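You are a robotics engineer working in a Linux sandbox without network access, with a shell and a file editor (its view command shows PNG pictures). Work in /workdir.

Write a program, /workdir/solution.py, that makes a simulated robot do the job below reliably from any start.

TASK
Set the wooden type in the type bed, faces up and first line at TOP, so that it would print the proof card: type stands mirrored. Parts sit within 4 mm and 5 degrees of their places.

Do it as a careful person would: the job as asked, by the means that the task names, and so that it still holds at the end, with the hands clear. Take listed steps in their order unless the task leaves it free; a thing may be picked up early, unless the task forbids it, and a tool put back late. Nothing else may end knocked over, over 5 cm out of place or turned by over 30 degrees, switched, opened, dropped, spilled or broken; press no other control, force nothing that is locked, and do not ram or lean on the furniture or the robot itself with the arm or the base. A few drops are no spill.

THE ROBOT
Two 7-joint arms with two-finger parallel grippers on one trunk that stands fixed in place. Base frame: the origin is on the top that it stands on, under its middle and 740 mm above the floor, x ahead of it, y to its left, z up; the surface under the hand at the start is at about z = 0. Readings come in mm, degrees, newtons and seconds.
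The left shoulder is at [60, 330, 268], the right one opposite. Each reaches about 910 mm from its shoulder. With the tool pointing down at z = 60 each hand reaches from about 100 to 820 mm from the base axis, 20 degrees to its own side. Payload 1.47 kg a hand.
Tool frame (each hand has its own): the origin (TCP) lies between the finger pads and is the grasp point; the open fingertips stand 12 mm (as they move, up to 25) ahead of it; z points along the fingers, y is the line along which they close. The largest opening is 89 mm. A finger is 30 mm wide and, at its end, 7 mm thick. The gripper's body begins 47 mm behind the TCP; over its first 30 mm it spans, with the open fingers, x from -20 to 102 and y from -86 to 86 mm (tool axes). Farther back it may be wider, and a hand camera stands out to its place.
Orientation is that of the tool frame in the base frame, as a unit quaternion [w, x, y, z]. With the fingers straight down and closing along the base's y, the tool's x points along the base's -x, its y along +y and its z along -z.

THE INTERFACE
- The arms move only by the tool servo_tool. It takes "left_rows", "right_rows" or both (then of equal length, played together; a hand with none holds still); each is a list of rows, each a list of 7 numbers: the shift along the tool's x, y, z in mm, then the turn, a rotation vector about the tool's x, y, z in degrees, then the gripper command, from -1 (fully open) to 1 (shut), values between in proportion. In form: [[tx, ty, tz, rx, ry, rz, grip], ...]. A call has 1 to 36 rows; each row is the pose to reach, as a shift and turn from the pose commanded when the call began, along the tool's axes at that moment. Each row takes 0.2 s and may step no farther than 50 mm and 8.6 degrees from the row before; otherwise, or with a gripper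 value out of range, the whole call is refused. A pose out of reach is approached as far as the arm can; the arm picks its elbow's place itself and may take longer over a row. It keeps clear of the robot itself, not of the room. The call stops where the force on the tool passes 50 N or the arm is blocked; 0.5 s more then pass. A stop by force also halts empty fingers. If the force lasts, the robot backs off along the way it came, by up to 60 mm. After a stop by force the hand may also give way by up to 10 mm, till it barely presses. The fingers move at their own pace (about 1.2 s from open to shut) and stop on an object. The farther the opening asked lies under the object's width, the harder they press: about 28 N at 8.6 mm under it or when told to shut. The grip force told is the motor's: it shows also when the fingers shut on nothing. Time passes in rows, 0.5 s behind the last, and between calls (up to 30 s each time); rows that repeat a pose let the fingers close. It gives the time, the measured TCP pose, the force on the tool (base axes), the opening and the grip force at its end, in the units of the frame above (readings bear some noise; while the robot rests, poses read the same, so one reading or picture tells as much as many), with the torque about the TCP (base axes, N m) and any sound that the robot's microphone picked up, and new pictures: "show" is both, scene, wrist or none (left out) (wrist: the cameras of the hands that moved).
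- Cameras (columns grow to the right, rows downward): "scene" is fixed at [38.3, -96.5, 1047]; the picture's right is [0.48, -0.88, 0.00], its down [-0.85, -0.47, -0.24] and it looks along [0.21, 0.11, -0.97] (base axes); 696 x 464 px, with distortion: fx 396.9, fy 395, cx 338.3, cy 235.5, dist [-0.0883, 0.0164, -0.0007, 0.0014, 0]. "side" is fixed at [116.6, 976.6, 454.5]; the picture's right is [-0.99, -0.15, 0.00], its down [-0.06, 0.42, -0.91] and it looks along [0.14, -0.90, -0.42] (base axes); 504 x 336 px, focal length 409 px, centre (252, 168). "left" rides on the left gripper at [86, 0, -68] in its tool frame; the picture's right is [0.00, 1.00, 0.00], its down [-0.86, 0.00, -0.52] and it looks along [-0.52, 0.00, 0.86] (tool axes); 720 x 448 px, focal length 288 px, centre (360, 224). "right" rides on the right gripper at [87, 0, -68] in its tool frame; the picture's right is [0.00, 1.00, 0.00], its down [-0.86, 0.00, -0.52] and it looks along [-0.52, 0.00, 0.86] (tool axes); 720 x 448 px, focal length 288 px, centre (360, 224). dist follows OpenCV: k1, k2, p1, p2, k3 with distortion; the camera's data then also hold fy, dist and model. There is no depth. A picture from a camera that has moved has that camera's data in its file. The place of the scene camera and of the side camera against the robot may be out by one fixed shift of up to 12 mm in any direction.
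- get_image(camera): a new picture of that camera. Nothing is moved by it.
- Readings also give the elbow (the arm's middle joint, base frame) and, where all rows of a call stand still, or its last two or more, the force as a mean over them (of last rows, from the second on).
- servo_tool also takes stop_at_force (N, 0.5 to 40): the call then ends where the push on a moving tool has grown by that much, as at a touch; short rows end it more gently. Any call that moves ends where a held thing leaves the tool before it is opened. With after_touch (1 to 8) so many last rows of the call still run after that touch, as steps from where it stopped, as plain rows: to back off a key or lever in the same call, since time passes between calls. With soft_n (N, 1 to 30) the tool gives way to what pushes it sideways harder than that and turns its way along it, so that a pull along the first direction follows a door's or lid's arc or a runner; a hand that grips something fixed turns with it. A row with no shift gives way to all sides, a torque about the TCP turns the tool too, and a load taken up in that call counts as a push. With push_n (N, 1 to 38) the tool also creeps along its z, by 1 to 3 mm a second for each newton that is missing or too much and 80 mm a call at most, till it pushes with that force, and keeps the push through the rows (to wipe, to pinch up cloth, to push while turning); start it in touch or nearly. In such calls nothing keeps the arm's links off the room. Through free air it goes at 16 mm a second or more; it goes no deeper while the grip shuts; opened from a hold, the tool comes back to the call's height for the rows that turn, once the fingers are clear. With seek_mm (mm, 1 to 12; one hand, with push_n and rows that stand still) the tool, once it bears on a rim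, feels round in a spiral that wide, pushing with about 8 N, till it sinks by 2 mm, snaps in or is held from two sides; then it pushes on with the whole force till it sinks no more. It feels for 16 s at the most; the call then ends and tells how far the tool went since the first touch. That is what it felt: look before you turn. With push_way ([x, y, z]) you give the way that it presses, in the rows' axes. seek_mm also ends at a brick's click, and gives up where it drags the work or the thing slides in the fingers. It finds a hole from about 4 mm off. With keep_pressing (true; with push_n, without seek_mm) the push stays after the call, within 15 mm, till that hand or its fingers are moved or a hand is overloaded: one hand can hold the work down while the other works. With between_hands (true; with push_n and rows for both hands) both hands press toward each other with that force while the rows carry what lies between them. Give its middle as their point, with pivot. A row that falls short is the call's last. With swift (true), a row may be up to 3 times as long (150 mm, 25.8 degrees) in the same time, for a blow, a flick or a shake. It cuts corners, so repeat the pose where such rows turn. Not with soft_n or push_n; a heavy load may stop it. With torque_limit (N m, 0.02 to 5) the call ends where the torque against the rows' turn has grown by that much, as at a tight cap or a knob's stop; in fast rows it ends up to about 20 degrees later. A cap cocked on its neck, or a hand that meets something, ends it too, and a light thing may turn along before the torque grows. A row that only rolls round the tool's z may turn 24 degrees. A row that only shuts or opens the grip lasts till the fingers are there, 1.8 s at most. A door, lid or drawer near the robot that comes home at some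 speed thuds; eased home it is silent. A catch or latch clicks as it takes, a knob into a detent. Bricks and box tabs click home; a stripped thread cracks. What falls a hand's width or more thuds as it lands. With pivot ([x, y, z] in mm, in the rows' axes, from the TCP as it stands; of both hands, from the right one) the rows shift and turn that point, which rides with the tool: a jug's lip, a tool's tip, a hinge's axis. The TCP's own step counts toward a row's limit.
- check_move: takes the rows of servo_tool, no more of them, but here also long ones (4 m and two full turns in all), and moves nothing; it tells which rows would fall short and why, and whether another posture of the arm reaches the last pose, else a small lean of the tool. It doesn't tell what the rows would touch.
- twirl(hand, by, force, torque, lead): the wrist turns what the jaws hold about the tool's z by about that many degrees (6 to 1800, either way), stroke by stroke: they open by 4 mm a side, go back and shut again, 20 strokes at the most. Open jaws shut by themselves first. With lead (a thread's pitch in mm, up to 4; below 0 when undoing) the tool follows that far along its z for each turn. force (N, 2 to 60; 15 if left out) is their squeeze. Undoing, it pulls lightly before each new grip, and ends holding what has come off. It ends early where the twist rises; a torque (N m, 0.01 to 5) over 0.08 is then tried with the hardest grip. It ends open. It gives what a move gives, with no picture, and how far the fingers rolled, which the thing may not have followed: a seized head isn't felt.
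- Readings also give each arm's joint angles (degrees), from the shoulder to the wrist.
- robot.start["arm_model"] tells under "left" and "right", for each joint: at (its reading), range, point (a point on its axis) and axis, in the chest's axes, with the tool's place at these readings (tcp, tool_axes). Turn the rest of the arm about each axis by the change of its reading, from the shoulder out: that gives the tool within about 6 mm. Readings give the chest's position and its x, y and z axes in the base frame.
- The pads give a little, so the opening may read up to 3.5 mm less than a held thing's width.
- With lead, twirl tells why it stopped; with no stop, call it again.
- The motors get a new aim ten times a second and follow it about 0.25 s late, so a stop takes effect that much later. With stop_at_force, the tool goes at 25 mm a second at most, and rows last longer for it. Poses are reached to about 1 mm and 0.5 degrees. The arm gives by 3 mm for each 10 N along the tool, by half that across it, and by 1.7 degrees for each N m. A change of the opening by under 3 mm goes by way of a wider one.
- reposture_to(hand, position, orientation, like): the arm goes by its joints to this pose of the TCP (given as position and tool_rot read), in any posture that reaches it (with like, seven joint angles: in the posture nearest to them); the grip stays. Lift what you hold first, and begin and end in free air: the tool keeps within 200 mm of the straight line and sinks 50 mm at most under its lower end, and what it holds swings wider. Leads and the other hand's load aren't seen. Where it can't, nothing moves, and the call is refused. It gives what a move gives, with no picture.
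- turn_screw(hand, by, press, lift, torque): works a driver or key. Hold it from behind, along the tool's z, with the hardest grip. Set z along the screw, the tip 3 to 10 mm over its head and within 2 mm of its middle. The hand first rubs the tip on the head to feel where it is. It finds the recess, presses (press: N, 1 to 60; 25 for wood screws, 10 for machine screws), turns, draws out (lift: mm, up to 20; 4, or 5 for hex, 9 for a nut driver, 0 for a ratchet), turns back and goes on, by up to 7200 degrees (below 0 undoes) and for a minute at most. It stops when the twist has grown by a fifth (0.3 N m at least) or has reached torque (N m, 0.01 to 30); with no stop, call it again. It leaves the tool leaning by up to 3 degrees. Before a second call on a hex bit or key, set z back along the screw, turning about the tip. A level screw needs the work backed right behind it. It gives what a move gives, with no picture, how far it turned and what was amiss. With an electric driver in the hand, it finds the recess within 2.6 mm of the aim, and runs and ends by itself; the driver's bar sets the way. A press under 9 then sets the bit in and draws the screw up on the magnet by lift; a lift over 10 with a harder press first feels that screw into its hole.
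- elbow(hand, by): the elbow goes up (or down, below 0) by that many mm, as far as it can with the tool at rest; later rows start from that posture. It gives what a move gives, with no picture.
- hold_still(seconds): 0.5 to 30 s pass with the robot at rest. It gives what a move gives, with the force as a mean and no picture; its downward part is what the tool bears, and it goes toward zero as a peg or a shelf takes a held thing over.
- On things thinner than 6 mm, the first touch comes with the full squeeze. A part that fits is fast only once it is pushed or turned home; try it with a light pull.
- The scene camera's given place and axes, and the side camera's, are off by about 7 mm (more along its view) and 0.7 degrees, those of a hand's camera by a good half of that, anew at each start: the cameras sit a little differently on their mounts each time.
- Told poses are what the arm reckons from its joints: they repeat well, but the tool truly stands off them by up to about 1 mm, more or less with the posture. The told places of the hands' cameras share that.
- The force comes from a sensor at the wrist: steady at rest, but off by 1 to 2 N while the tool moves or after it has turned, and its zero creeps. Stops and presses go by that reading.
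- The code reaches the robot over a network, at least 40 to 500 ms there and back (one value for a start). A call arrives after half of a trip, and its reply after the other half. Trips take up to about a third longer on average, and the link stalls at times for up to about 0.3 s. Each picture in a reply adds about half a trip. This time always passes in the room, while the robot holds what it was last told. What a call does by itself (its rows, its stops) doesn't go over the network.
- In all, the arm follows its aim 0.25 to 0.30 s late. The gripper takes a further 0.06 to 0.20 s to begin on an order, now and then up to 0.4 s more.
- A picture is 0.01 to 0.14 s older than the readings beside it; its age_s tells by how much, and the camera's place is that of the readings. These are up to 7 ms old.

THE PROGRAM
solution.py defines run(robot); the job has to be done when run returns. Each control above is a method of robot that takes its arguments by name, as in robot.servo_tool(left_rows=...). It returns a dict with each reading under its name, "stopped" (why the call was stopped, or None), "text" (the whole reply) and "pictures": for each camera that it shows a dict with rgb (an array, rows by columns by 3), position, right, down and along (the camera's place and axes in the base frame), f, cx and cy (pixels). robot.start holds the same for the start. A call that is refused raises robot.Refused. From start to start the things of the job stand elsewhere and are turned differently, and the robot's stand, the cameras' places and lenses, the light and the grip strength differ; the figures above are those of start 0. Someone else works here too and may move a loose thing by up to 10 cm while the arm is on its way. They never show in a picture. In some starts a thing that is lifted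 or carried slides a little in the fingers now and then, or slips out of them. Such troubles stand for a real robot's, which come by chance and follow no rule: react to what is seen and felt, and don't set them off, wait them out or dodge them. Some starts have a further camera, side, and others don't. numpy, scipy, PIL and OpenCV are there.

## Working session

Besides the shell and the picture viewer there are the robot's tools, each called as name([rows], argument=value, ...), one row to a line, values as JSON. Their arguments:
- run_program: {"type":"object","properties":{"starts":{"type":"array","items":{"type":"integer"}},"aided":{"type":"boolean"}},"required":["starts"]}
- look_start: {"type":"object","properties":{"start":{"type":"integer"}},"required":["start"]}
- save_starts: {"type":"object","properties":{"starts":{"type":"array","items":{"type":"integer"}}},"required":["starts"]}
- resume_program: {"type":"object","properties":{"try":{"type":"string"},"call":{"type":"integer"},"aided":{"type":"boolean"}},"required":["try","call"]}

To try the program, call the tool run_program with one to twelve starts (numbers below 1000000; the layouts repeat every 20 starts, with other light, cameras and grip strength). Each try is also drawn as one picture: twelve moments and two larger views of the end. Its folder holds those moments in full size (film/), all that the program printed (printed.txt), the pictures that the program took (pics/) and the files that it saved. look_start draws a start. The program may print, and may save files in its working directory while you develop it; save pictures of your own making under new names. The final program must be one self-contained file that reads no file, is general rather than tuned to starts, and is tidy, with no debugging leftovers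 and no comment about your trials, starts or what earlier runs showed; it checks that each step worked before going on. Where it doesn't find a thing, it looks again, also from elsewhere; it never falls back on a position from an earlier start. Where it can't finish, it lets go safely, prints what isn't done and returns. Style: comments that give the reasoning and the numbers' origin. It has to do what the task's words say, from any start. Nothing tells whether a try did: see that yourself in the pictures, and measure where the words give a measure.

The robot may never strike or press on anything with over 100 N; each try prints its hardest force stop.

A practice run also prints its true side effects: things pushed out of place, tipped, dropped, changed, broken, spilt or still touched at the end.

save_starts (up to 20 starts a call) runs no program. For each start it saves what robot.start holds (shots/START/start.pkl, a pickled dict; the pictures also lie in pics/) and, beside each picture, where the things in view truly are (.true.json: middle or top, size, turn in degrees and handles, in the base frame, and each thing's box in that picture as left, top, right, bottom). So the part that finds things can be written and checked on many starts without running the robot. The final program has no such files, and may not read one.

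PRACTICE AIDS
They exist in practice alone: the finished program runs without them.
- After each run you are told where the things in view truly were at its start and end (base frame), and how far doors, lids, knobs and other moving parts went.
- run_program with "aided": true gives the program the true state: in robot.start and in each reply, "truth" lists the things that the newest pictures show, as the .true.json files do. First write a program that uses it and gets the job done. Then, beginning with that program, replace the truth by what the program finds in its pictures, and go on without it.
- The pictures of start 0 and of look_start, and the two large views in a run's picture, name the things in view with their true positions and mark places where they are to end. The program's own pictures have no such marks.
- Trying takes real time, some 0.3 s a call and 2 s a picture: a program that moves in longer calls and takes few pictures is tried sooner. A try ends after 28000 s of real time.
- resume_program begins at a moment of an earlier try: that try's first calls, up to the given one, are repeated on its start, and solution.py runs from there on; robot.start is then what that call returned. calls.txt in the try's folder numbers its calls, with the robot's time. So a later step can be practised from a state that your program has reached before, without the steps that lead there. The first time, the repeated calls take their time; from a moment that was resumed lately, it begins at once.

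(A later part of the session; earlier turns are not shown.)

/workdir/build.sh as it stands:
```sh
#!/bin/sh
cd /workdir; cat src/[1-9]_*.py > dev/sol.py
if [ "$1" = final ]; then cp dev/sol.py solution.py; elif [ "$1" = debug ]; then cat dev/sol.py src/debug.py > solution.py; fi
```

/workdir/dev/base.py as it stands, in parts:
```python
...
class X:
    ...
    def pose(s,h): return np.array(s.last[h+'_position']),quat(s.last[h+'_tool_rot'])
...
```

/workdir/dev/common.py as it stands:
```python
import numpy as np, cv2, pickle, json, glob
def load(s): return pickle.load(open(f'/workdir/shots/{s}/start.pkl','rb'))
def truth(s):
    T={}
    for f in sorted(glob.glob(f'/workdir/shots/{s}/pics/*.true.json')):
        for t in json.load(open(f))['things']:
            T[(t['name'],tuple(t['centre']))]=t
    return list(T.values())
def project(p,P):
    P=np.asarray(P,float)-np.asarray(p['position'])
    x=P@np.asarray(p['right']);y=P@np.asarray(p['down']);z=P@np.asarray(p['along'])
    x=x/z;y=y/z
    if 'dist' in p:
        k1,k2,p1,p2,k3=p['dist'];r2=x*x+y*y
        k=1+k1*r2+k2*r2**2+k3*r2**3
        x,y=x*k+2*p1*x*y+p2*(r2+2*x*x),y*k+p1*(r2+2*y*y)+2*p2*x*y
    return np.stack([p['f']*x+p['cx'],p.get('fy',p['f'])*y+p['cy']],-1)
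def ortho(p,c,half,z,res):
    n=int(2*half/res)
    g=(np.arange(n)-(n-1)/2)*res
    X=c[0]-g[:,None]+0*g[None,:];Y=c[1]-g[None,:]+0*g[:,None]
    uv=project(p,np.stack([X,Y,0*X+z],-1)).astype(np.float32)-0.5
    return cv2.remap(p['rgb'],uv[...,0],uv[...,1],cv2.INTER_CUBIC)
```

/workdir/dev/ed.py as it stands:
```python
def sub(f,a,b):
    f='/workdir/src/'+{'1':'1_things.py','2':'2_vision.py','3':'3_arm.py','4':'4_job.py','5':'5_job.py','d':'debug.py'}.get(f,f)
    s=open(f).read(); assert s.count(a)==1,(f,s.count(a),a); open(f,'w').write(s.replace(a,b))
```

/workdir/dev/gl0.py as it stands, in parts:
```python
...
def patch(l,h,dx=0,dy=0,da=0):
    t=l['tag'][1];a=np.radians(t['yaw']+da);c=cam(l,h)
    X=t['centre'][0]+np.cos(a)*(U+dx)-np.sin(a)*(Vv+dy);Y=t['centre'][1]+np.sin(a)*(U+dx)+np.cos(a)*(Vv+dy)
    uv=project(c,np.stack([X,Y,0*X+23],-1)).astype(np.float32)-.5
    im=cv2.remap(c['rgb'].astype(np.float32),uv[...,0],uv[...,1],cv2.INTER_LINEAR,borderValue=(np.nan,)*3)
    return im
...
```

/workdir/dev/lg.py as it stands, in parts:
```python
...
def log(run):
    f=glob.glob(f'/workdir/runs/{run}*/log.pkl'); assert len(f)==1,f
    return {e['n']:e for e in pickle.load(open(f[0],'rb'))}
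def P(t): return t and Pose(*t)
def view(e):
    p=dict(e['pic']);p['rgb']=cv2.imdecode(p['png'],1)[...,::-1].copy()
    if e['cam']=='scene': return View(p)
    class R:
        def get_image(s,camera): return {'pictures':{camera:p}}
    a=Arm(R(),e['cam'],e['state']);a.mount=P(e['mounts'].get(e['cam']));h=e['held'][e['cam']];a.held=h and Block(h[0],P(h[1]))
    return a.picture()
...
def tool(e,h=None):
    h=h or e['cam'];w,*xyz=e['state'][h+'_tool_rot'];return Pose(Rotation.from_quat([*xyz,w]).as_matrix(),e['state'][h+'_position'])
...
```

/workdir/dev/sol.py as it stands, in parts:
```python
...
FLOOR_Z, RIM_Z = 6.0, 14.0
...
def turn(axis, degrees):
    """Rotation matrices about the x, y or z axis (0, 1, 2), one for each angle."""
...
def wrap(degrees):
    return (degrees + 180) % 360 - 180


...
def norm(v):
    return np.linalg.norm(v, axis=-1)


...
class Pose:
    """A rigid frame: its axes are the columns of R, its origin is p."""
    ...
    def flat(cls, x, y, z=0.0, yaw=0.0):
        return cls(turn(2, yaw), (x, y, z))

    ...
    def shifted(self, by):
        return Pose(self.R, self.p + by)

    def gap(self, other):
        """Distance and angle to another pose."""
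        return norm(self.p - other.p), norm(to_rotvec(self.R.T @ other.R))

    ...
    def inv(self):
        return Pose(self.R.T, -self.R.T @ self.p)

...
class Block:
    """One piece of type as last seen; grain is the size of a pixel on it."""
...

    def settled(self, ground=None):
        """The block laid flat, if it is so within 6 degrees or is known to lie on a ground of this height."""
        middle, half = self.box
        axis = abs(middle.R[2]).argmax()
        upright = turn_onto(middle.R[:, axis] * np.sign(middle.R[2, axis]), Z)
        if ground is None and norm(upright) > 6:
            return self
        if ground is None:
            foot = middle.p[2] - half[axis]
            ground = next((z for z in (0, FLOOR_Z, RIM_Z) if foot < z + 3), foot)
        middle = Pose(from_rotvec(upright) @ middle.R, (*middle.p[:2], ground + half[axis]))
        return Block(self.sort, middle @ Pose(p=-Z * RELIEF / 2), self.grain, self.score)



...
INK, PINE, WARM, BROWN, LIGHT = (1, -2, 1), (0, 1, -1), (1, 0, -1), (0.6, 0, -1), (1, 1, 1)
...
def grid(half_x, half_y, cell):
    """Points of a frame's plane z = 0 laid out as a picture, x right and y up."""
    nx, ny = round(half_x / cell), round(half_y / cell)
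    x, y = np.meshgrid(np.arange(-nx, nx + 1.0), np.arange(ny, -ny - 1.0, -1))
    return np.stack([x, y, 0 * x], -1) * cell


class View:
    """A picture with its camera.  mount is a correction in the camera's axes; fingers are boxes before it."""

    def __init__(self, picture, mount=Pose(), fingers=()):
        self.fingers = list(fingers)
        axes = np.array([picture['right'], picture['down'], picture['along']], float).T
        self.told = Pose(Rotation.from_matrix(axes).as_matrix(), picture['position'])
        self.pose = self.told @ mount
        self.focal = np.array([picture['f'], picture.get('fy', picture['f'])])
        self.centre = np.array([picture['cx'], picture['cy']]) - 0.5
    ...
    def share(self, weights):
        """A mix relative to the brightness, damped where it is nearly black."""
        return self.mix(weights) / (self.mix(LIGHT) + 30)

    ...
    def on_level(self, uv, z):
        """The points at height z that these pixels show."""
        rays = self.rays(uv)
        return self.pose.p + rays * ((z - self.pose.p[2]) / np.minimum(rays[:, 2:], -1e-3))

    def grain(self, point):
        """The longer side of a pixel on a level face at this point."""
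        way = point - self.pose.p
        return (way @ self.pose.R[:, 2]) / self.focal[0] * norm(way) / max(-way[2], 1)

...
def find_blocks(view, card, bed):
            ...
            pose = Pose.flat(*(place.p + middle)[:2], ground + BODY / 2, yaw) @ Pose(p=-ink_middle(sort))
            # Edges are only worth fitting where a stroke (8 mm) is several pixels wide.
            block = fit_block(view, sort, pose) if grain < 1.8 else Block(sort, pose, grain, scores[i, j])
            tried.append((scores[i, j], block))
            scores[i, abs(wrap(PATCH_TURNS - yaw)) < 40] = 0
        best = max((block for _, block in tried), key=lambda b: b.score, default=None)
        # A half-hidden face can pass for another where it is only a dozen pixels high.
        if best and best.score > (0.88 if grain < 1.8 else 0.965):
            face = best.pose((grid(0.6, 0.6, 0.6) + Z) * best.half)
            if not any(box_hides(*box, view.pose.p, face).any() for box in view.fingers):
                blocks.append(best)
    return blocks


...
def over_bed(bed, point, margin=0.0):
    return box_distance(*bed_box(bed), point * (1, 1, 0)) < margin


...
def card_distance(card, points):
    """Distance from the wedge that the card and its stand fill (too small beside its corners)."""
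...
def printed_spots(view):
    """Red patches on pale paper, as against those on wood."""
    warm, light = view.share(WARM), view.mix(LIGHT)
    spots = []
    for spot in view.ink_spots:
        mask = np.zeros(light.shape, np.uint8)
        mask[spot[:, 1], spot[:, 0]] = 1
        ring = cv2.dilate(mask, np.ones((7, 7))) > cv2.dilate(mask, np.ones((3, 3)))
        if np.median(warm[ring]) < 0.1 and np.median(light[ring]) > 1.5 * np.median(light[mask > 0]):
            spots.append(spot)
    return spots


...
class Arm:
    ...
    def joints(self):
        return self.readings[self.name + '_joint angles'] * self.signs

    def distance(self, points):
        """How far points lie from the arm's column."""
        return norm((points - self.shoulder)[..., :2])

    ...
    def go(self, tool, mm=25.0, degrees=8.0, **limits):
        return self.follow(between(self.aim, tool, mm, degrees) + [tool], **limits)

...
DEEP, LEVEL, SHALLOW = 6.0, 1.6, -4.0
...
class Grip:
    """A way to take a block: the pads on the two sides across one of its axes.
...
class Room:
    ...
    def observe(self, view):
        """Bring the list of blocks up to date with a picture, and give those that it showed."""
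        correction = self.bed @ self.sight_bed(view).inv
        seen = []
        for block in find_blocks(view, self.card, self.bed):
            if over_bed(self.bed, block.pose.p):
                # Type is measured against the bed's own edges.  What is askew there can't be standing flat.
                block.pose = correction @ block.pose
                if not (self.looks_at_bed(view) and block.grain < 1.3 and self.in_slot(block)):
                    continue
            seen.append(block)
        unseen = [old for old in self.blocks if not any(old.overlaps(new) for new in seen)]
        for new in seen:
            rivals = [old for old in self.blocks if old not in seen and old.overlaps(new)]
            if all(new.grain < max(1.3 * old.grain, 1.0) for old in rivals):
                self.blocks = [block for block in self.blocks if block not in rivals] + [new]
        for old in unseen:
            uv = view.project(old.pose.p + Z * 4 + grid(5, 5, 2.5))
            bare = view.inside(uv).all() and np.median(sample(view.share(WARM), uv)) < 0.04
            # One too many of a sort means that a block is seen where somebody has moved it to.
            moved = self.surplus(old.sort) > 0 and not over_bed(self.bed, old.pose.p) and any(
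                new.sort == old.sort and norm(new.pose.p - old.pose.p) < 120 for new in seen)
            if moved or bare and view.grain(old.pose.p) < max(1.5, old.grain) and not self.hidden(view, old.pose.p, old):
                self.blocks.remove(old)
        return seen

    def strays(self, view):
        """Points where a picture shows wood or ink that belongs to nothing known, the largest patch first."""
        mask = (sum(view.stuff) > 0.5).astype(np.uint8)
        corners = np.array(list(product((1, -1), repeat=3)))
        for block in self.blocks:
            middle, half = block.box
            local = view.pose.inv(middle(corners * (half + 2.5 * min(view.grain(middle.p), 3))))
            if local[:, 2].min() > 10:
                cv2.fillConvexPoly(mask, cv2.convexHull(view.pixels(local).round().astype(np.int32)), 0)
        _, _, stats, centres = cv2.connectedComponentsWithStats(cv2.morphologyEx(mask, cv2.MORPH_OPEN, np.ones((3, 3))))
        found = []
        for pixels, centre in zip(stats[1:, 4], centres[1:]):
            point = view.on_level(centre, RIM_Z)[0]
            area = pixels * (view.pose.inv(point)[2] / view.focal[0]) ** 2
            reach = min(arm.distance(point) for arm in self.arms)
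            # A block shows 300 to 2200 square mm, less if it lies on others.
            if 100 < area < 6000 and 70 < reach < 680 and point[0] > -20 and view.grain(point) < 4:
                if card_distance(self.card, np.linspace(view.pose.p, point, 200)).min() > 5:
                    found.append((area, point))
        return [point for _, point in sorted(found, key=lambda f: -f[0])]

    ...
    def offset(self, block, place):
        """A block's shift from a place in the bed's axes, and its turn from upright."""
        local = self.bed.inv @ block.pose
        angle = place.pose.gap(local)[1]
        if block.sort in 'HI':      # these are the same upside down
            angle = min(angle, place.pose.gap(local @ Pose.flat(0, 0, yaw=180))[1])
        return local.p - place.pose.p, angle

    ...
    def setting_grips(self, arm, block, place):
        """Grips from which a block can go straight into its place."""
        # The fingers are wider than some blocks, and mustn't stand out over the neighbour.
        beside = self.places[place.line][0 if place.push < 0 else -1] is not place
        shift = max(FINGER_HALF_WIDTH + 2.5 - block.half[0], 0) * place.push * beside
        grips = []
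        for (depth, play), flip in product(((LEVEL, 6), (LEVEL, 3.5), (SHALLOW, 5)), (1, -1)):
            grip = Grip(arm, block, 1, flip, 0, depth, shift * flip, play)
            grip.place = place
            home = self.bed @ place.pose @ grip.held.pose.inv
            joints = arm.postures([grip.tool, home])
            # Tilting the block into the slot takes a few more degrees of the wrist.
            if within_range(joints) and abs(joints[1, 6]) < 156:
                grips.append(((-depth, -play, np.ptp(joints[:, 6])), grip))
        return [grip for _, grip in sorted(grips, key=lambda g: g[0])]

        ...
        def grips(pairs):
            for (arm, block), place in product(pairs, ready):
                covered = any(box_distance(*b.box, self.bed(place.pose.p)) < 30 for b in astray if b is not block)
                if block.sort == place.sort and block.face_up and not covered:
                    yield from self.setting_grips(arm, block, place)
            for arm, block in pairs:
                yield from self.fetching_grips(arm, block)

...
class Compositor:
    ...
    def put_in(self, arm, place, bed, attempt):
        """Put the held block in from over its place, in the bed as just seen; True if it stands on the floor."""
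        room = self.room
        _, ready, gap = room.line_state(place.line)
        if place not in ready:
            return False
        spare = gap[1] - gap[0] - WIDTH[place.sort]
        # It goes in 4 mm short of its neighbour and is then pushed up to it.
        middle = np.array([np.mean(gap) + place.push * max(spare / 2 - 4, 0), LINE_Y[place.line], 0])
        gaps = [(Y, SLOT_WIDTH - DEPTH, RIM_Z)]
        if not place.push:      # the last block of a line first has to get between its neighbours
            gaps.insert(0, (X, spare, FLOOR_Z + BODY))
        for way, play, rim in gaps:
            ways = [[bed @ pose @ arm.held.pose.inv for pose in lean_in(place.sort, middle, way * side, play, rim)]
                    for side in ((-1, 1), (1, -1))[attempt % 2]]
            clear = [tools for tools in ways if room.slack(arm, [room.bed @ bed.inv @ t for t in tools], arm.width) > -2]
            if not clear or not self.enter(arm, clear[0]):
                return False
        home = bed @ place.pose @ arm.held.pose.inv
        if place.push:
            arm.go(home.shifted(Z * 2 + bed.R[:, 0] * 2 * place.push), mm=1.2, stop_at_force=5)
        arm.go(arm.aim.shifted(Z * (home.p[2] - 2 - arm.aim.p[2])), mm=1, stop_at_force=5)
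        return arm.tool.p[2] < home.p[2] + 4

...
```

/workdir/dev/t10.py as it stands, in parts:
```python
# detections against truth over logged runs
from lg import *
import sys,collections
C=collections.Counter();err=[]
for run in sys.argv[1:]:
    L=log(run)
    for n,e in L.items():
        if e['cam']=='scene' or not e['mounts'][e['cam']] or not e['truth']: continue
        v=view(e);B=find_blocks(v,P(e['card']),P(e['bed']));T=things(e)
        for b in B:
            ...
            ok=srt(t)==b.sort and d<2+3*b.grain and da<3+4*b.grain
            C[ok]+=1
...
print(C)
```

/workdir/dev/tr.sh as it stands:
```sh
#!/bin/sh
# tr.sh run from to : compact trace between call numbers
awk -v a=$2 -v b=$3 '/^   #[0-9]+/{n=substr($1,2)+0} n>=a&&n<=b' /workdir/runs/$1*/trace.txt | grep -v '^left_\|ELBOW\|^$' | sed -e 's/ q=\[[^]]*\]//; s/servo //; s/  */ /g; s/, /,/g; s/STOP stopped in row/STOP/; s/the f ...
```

```bash
cd /workdir; dev/tr.sh 009_start7 193 254 200 | grep -v "^ #" | cut -c1-200; echo; dev/tr.sh 009_start12 400 431 200 | grep -v "^choose"
```

```text
observe(view) = (H[237.8 140.4 16.4]@-134.7g0.5s0.99,E[258.4 161.3 16.4]@-134.8g0.6s0.97,T[321.1 138.9 16.4]@-135.0g0.7s0.97,I[267.9 317.3 10.6]@96.1g1.4s0.96) 
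set_block(left,T/L1/-1) = True 
choose((left,right)) = Grip(left I[268.2 317.3 10.6]@-84.3g0.9s0.96 tool [271.4 317.7 33.1]@5.7 z[-0.2 -0. -1. ] open 26.0 -> [0. 0. 1.]) 
observe(view) = () 
observe(view) = (R[429.4 337. 10.6]@105.3g0.8s0.97,I[202.9 290.8 10.6]@-85.1g1.3s0.95,T[197. 364. 10.6]@-81.6g1.4s0.97,C[ 97.5 222.2 10.7]@140.0g1.8s0.99) 
strays(view) = ([166.4 621.6 14. ],[-16.6 782.2 14. ],[ 87.3 739.7 14. ],[-19.9 470.9 14. ],[112.4 672.4 14. ],[ 73.4 444. 14. ],[257.2 630.6 14. ],[ 94.4 593. 14. ],[234.5 663.2 14. ],[213.9 592.3 14
search() = True 
choose((left,right)) = Grip(left I[202.9 290.8 10.6]@-85.1g1.3s0.95 tool [208.5 291.3 34.3]@4.9 z[-0.4 -0. -0.9] open 26.0 -> [0. 0. 1.]) 
observe(view) = (T[197.5 363.9 10.6]@-80.9g0.9s0.97,I[202.9 291. 10.6]@95.0g0.8s0.93) 
choose((left)) = Grip(left I[202.9 291. 10.6]@95.0g0.8s0.93 tool [208.5 291.5 34.3]@5.0 z[-0.4 -0. -0.9] open 26.0 -> [0. 0. 1.]) 
take(Grip(left I[202.9 291. 10.6]@95.0g0.8s0.93 tool [208.5 291.5 34.3]@5.0 z[-0.4 -0. -0.9] open 26.0 -> [0. 0. 1.])) = True 
put_down(left,[0. 0. 1.]) = None 
choose((left,right)) = Grip(left I[323.3 368.8 10.7]@117.7g1.0s1.00 tool [318.4 378.1 34.4]@-62.3 open 49.0 -> I/L1/-1) 
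observe(view) = (I[324.1 368.7 10.7]@-62.7g0.6s0.95) 
choose((left)) = Grip(left I[324.1 368.7 10.7]@-62.7g0.6s0.95 tool [328.9 359.4 34.4]@117.3 open 49.0 -> I/L1/-1) 
observe(view) = (I[323.7 369.4 10.6]@117.6g0.6s0.92,W[541.8 362. 10.6]@-146.5g1.6s0.95) 
choose((left)) = Grip(left I[323.7 369.4 10.6]@117.6g0.6s0.92 tool [318.8 378.7 34.4]@-62.4 open 49.0 -> I/L1/-1) 
observe(view) = (I[324. 368.8 10.7]@-62.1g0.6s0.96) 
choose((left)) = Grip(left I[324. 368.8 10.7]@-62.1g0.6s0.96 tool [328.9 359.5 34.4]@117.9 open 49.0 -> I/L1/-1) 
choose((left,right)) = Grip(left I[324. 368.8 10.7]@-62.1g0.6s0.96 tool [328.9 359.5 34.4]@-62.1 open 49.0 -> I/L1/-1) 
observe(view) = (R[429.8 337.4 10.7]@105.1g0.5s0.98,I[324.5 368.9 10.6]@117.5g0.7s0.92) 
choose((left)) = Grip(left I[324.5 368.9 10.6]@117.5g0.7s0.92 tool [319.6 378.2 34.4]@-62.5 open 49.0 -> I/L1/-1) 
observe(view) = (I[324.3 368.9 10.7]@-62.1g0.6s0.95) 
choose((left)) = Grip(left I[324.3 368.9 10.7]@-62.1g0.6s0.95 tool [329.3 359.6 34.4]@-62.1 open 49.0 -> I/L1/-1) 
observe(view) = (R[429.2 337. 10.7]@105.1g0.5s0.98,I[323.9 368.7 10.7]@117.2g0.7s0.93) 
choose((left)) = Grip(left I[323.9 368.7 10.7]@117.2g0.7s0.93 tool [319.1 378. 34.4]@-62.8 open 49.0 -> I/L1/-1) 
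choose((left,right)) = Grip(left I[323.9 368.7 10.7]@117.2g0.7s0.93 tool [319.1 378. 34.4]@117.2 open 49.0 -> I/L1/-1) 
observe(view) = (T[197.1 364.5 10.6]@-81.9g0.6s0.98,I[323.6 369.3 10.6]@-62.5g0.7s0.93,W[541.7 361.8 10.7]@-145.0g1.8s0.98) 
choose((left)) = Grip(left I[323.6 369.3 10.6]@-62.5g0.7s0.93 tool [328.5 360. 34.4]@-62.5 open 49.0 -> I/L1/-1) 
observe(view) = (R[429.3 337.2 10.6]@105.1g0.5s0.99,I[324.1 368.9 10.6]@-62.3g0.7s0.97) 
choose((left)) = Grip(left I[324.1 368.9 10.6]@-62.3g0.7s0.97 tool [328.9 359.6 34.4]@-62.3 open 49.0 -> I/L1/-1) 
take(Grip(left I[324.1 368.9 10.6]@-62.3g0.7s0.97 tool [328.9 359.6 34.4]@-62.3 open 49.0 -> I/L1/-1)) = True 
sight_held(left,view) = True I d [-0.79,-0.29,0.21] [-0.0,-0.9,0.0] s 0.940
observe(view) = (H[237.9 140.3 16.7]@-134.9g0.6s0.98,E[258.7 161.5 16.8]@-135.3g0.7s0.94) 
enter(left) = True 
put_in(left,I/L1/-1,[325.3 142.3 -0.2]@-135.0,0) = True 
observe(view) = (H[237.8 140.3 16.6]@-134.8g0.6s0.98,E[258.5 161.3 16.6]@-135.1g0.7s0.95,I[305.8 123.4 16.6]@-135.6g0.7s0.97,T[321.1 139. 16.6]@-134.8g0.8s0.97) 
set_block(left,I/L1/-1) = True 
choose((left,right)) = Grip(left W[541.7 361.8 10.7]@-145.0g1.8s0.98 tool [541.7 361.8 34.4]@35.0 open 49.0 -> W/L1/0) 

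 #400 r n=4 t=856.5 [397.4,-416.6,74.5] F=[0.2,0.0,-0.1] w=36.9/23.0 
take(Grip(right I[ 396.8 -405.9 10.6]@-82.0g0.6s0.92 tool [ 398.2 -416.3 34.4]@98.0 open 49.0 -> I/L1/-1)) = True 
 #402 r n=11 t=860.1 [278.6,-161.2,69.0] F=[0.4,0.2,-0.3] w=36.9/22.5 
 #403 elbow r n=0 t=861.6 [279.1,-160.4,68.7] F=[0.2,0.2,-0.4] w=36.9/22.8 [('EXTRA','right hand out of reach,approached as far as the arm can','row 1')]
 #404 pic right
sight_held(right,view) = True I d [-0.13,-0.13,-0.11] [-0.1,-2.1,0.2] s 0.953
observe(view) = (H[279.1 -93. 16.6]@-89.1g0.3s0.99,A[ 339.2 -113.3 16.6]@-89.9g0.5s0.98,A[ 218.8 -119.1 16.6]@-89.8g0.5s0.99,T[ 278.8 -123.7 16.6]@-89.5g0.4s0.99,R[ 339.9 -148.3 16.6]@-89.8g0.6s0.98,E
 #405 r n=12 t=865.8 [275.9,-162.7,43.5] F=[0.0,-0.1,0.5] w=36.9/22.9 
 #406 r n=13 t=869.3 [279.1,-162.3,39.7] F=[-0.3,-0.3,3.9] w=36.9/22.9 
enter(right) = True 
 #407 r n=7 t=871.1 [279.2,-160.7,39.9] F=[0.7,0.7,0.7] w=36.9/23.6 STOP 4 : force
 #408 r n=5 t=872.5 [279.2,-160.9,39.9] F=[0.6,-0.2,0.8] w=36.9/23.4 STOP 2 : force
put_in(right,I/L1/-1,[ 279.9 -119.3 0.1]@-89.8,0) = True 
 #409 r n=4 t=874.5 [279.2,-160.9,39.8] F=[0.1,0.0,0.1] w=43.9/0.0 
 #410 r n=5 t=876.4 [278.8,-160.7,81.5] F=[0.2,-0.1,-0.1] w=43.9/0.1 
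 #411 pic right
observe(view) = (R[218.9 -86.2 16.7]@-89.7g0.4s0.98,F[339.5 -82.8 16.6]@-89.7g0.4s0.97,H[279.2 -92.9 16.6]@-88.9g0.4s0.98,A[ 339.2 -113. 16.6]@-89.8g0.5s0.98,A[ 218.9 -119.1 16.7]@-89.9g0.5s0.99,T[ 27
set_block(right,I/L1/-1) = True 
 #413 r n=25 t=883.7 [279.8,-156.9,82.4] F=[0.3,-0.2,0.1] w=49.1/0.0 
 #414 elbow r n=0 t=885.3 [279.6,-156.7,82.2] F=[0.1,0.0,-0.1] w=49.1/0.1 [('EXTRA','right hand out of reach,approached as far as the arm can','row 1')]
 #415 pic right
observe(view) = (H[ 219.3 -181.1 16.8]@-89.5g0.6s0.98,C[ 340. -180.1 16.6]@-89.2g0.6s0.98,I[ 279.3 -147.7 16.6]@-89.7g0.6s0.94,T[ 279.3 -123.1 16.6]@-89.6g0.8s0.97) 
 #417 r n=25 t=892.5 [279.9,-158.0,82.0] F=[0.6,-0.3,0.1] w=49.1/0.1 
 #418 pic right
observe(view) = (R[218.9 -86.2 16.6]@-89.8g0.4s0.98,F[339.6 -82.8 16.5]@-89.6g0.4s0.98,H[279.3 -92.8 16.6]@-89.0g0.4s0.99,A[ 339.3 -113.1 16.6]@-89.9g0.5s0.98,A[ 218.9 -119. 16.6]@-89.8g0.5s0.99,T[ 27
 #419 r n=11 t=896.4 [279.3,-158.6,40.4] F=[0.2,0.5,0.3] w=49.1/0.1 
 #420 r n=4 t=898.6 [279.0,-158.6,40.3] F=[0.0,0.3,0.4] w=36.9/23.0 
 #421 r n=8 t=901.2 [279.3,-158.0,82.5] F=[0.0,0.2,-0.1] w=36.9/22.8 
take(Grip(right I[ 279.1 -147.9 16.6]@-90.1g0.6s0.94 tool [ 279.1 -158.4 40.4]@89.9 open 49.0 -> I/L1/-1)) = True 
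 #423 r n=2 t=903.0 [279.9,-159.7,72.3] F=[-0.2,0.1,-0.1] w=36.9/22.7 
 #424 pic right
sight_held(right,view) = True I d [-0.18,-0.03,-0.15] [-0.0,-1.7,0.1] s 0.961
observe(view) = (F[339.5 -83. 16.6]@-89.7g0.4s0.98,H[279.2 -92.9 16.6]@-89.1g0.4s0.99,A[ 339.2 -113.2 16.6]@-90.0g0.5s0.98,A[ 218.9 -119.1 16.6]@-89.8g0.5s0.99,T[ 278.9 -123.6 16.6]@-89.5g0.4s0.99,R[ 
 #425 r n=12 t=907.1 [276.2,-160.3,46.1] F=[0.2,-0.1,0.1] w=36.9/22.7 
 #426 r n=13 t=910.9 [279.6,-160.9,41.4] F=[-1.5,-0.1,-0.9] w=36.9/23.0 
enter(right) = True 
 #427 r n=7 t=913.2 [279.6,-155.7,41.6] F=[-0.5,-2.6,0.2] w=36.9/22.5 STOP 7 : force
 #428 r n=5 t=915.0 [279.6,-155.8,40.0] F=[-0.8,-1.0,0.0] w=36.9/23.2 STOP 4 : force
put_in(right,I/L1/-1,[ 279.7 -119. 0.1]@-89.8,0) = True 
 #429 r n=4 t=916.9 [279.6,-155.8,40.0] F=[-0.1,0.0,0.2] w=43.9/0.0 
 #430 r n=5 t=918.9 [279.3,-155.8,82.5] F=[-0.1,0.1,0.3] w=43.9/0.1 
 #431 pic right
observe(view) = (R[218.8 -86.5 16.6]@-89.9g0.4s0.98,F[339.7 -83.1 16.5]@-89.5g0.4s0.99,H[279.3 -92.9 16.5]@-89.6g0.4s0.99,A[ 339.3 -113.3 16.5]@-89.9g0.5s0.98,A[ 218.9 -119.3 16.6]@-89.7g0.5s0.99,T[ 2
set_block(right,I/L1/-1) = True 
```

```bash
cd /workdir/dev; python - <<'E'
from ed import sub
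sub('2',"""            face = best.pose((grid(0.6, 0.6, 0.6) + Z) * best.half)
            if not any(""","""            # The stem of a half-hidden H or T would pass for an I, so no less than their width has to show.
            face = best.pose((grid(0.6, 0.6, 0.6) + Z) * np.maximum(best.half, (20, 0, 0)))
            if not any(""")
sub('4',"""            if all(new.grain < max(1.3 * old.grain, 1.0) for old in rivals):
""","""            if all(new.supersedes(old) for old in rivals):
""")
sub('1',"""    def settled(self""","""    def supersedes(self, old):
        \"\"\"A fair sighting replaces an older one of that place; to overrule its sort, it has to be a better one.\"\"\"
        if self.sort != old.sort and self.grain > 0.8 * old.grain and self.score < old.score:
            return False
        return self.grain < max(1.3 * old.grain, 1.0)

    def settled(self""")
sub('4',"""        grips = []
        for (depth, play), flip in product(((LEVEL, 6), (LEVEL, 3.5), (SHALLOW, 5)), (1, -1)):
            grip = Grip(arm, block, 1, flip, 0, depth, shift * flip, play)
            grip.place = place
""","""        grips = []
        senses = (1, -1) if block.sort == 'I' else (1,)     # an I is the same upside down
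        for (depth, play), flip, sense in product(((LEVEL, 6), (LEVEL, 3.5), (SHALLOW, 5)), (1, -1), senses):
            grip = Grip(arm, block, 1, flip, 0, depth, shift * flip * sense, play)
            grip.held.pose @= Pose(np.diag((sense, sense, 1)))
            grip.place = place
""")
sub('4',"""                grips.append(((-depth, -play, np.ptp(joints[:, 6])), grip))
""","""                elsewhere = max(arm.aim.gap(grip.hover)) > 15
                grips.append(((-depth, -play, elsewhere, np.ptp(joints[:, 6])), grip))
""")
sub('4',"""        if block.sort in 'HI':      # these are the same upside down
""","""        if block.sort in 'HI':      # an H's bar is only 0.2 mm off its middle, which just the closest look shows
""")
sub('4',"""        _, _, stats, centres = cv2.connectedComponentsWithStats(cv2.morphologyEx(mask, cv2.MORPH_OPEN, np.ones((3, 3))))
        found = []
        for pixels, centre in zip(stats[1:, 4], centres[1:]):
            point = view.on_level(centre, RIM_Z)[0]
            area = pixels * (view.pose.inv(point)[2] / view.focal[0]) ** 2
            reach = min(arm.distance(point) for arm in self.arms)
            # A block shows 300 to 2200 square mm, less if it lies on others.
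            if 100 < area < 6000 and 70 < reach < 680 and point[0] > -20 and view.grain(point) < 4:
                if card_distance(self.card, np.linspace(view.pose.p, point, 200)).min() > 5:
                    found.append((area, point))
""","""        mask = cv2.morphologyEx(mask, cv2.MORPH_OPEN, np.ones((3, 3)))
        count, labels, stats, centres = cv2.connectedComponentsWithStats(mask)
        grey = view.share(WARM) < 0.04
        found = []
        for k in range(1, count):
            point = view.on_level(centres[k], RIM_Z)[0]
            area = stats[k, cv2.CC_STAT_AREA] * (view.pose.inv(point)[2] / view.focal[0]) ** 2
            reach = min(arm.distance(point) for arm in self.arms)
            # A block shows 300 to 2200 square mm, less if it lies on others.
            if not (100 < area < 6000 and 70 < reach < 750 and view.grain(point) < 4):
                continue
            # Patches of a wooden floor or of furniture have no grey table round them.
            if over_bed(self.bed, point, 25) or grey[ring_round(labels == k, 3, 6)].mean() > 0.65:
                if card_distance(self.card, np.linspace(view.pose.p, point, 200)).min() > 5:
                    found.append((area, point))
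""")
sub('2',"""        mask[spot[:, 1], spot[:, 0]] = 1
        ring = cv2.dilate(mask, np.ones((7, 7))) > cv2.dilate(mask, np.ones((3, 3)))
""","""        mask[spot[:, 1], spot[:, 0]] = 1
        ring = ring_round(mask, 1, 3)
""")
sub('2',"""class View:
""","""def ring_round(mask, inner, outer):
    \"\"\"The pixels that lie between these distances from a patch.\"\"\"
    near, far = (cv2.dilate(mask.astype(np.uint8), np.ones((2 * r + 1, 2 * r + 1))) for r in (inner, outer))
    return far > near


class View:
""")
sub('5',"""        if place.push:
            arm.go(home.shifted(Z * 2 + bed.R[:, 0] * 2 * place.push), mm=1.2, stop_at_force=5)
""","""        along = bed.R[:, 0] * place.push
        for force in (5, 7):        # rubbing on the slot's wall can end the first push early
            if (home.p - arm.tool.p) @ along > 1.5:
                arm.go(home.shifted(Z * 2 + along * 2), mm=1.2, stop_at_force=force)
""")
E
cd ..; ./build.sh; cd dev; python t10.py 009_start4 009_start7 009_start12 009_start16
cat > t11.py <<'E'
# strays in all logged views, with the logged knowledge
from lg import *
import sys
class F:
    class Refused(Exception):pass
for run in sys.argv[1:]:
    L=log(run);tot=0
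    for n,e in L.items():
        if not all(e['mounts'].values()) or e['cam']=='scene': continue
        v=view(e)
        if v.pose.p[2]<170: continue
        f=F();f.start=e['state'];R=Compositor(f).room;R.card=P(e['card']);R.bed=P(e['bed']);R.lines=('CRAFT','WITH*','HEART')
        R.blocks=[Block(s,P(p),g) for s,p,g in e['blocks']];R.observe(v)
        s=R.strays(v);tot+=1
        if s: print(run,n,[p[:2].round().tolist() for p in s][:6])
    print(run,tot)
E
python t11.py 009_start4 009_start7 009_start12 009_start16
```

```text
Counter({np.True_: 873})
009_start4 3
009_start7 3
009_start12 2
009_start16 6
```

```bash
cd /workdir/dev; python - <<'E'
from ed import sub
sub('d',"""        print(f'real""","""        T = robot.get_image(camera='scene').get('truth') if 'truth' in robot.start else None
        if T and J.room.bed:
            T = [t for t in (T['things'] if isinstance(T, dict) else T) if 'block' in t['name']]
            B = [Block('*' if 'heart' in t['name'] else t['name'].split()[1].upper(), Pose.flat(*t['centre'][:2], t['centre'][2] - 1, t['yaw']) @ Pose(turn(0, t.get('tilt') or 0))) for t in T]
            E = [min((norm(o[0]), o[1], p.sort, abs(wrap(b.pose.yaw - J.room.bed.yaw))) for b in B if b.sort == p.sort for o in [J.room.offset(b, p)]) for L in J.room.places for p in L]
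            print('EVAL worst %.1f mm %.1f deg' % (max(e[0] for e in E), max(e[1] for e in E)), 'H flipped' * any(e[2] == 'H' and e[3] > 90 for e in E))
        print(f'real""")
sub('d',"""if k not in s.start and not any(w in k for w in ('stopped',""","""if k not in s.start and name != 'elbow' and not any(w in k for w in ('stopped',""")
E
cd ..; ./build.sh debug; python -c "import solution"; cd dev; python t2.py | grep -c "!\|STUCK"
```

```text
0
```

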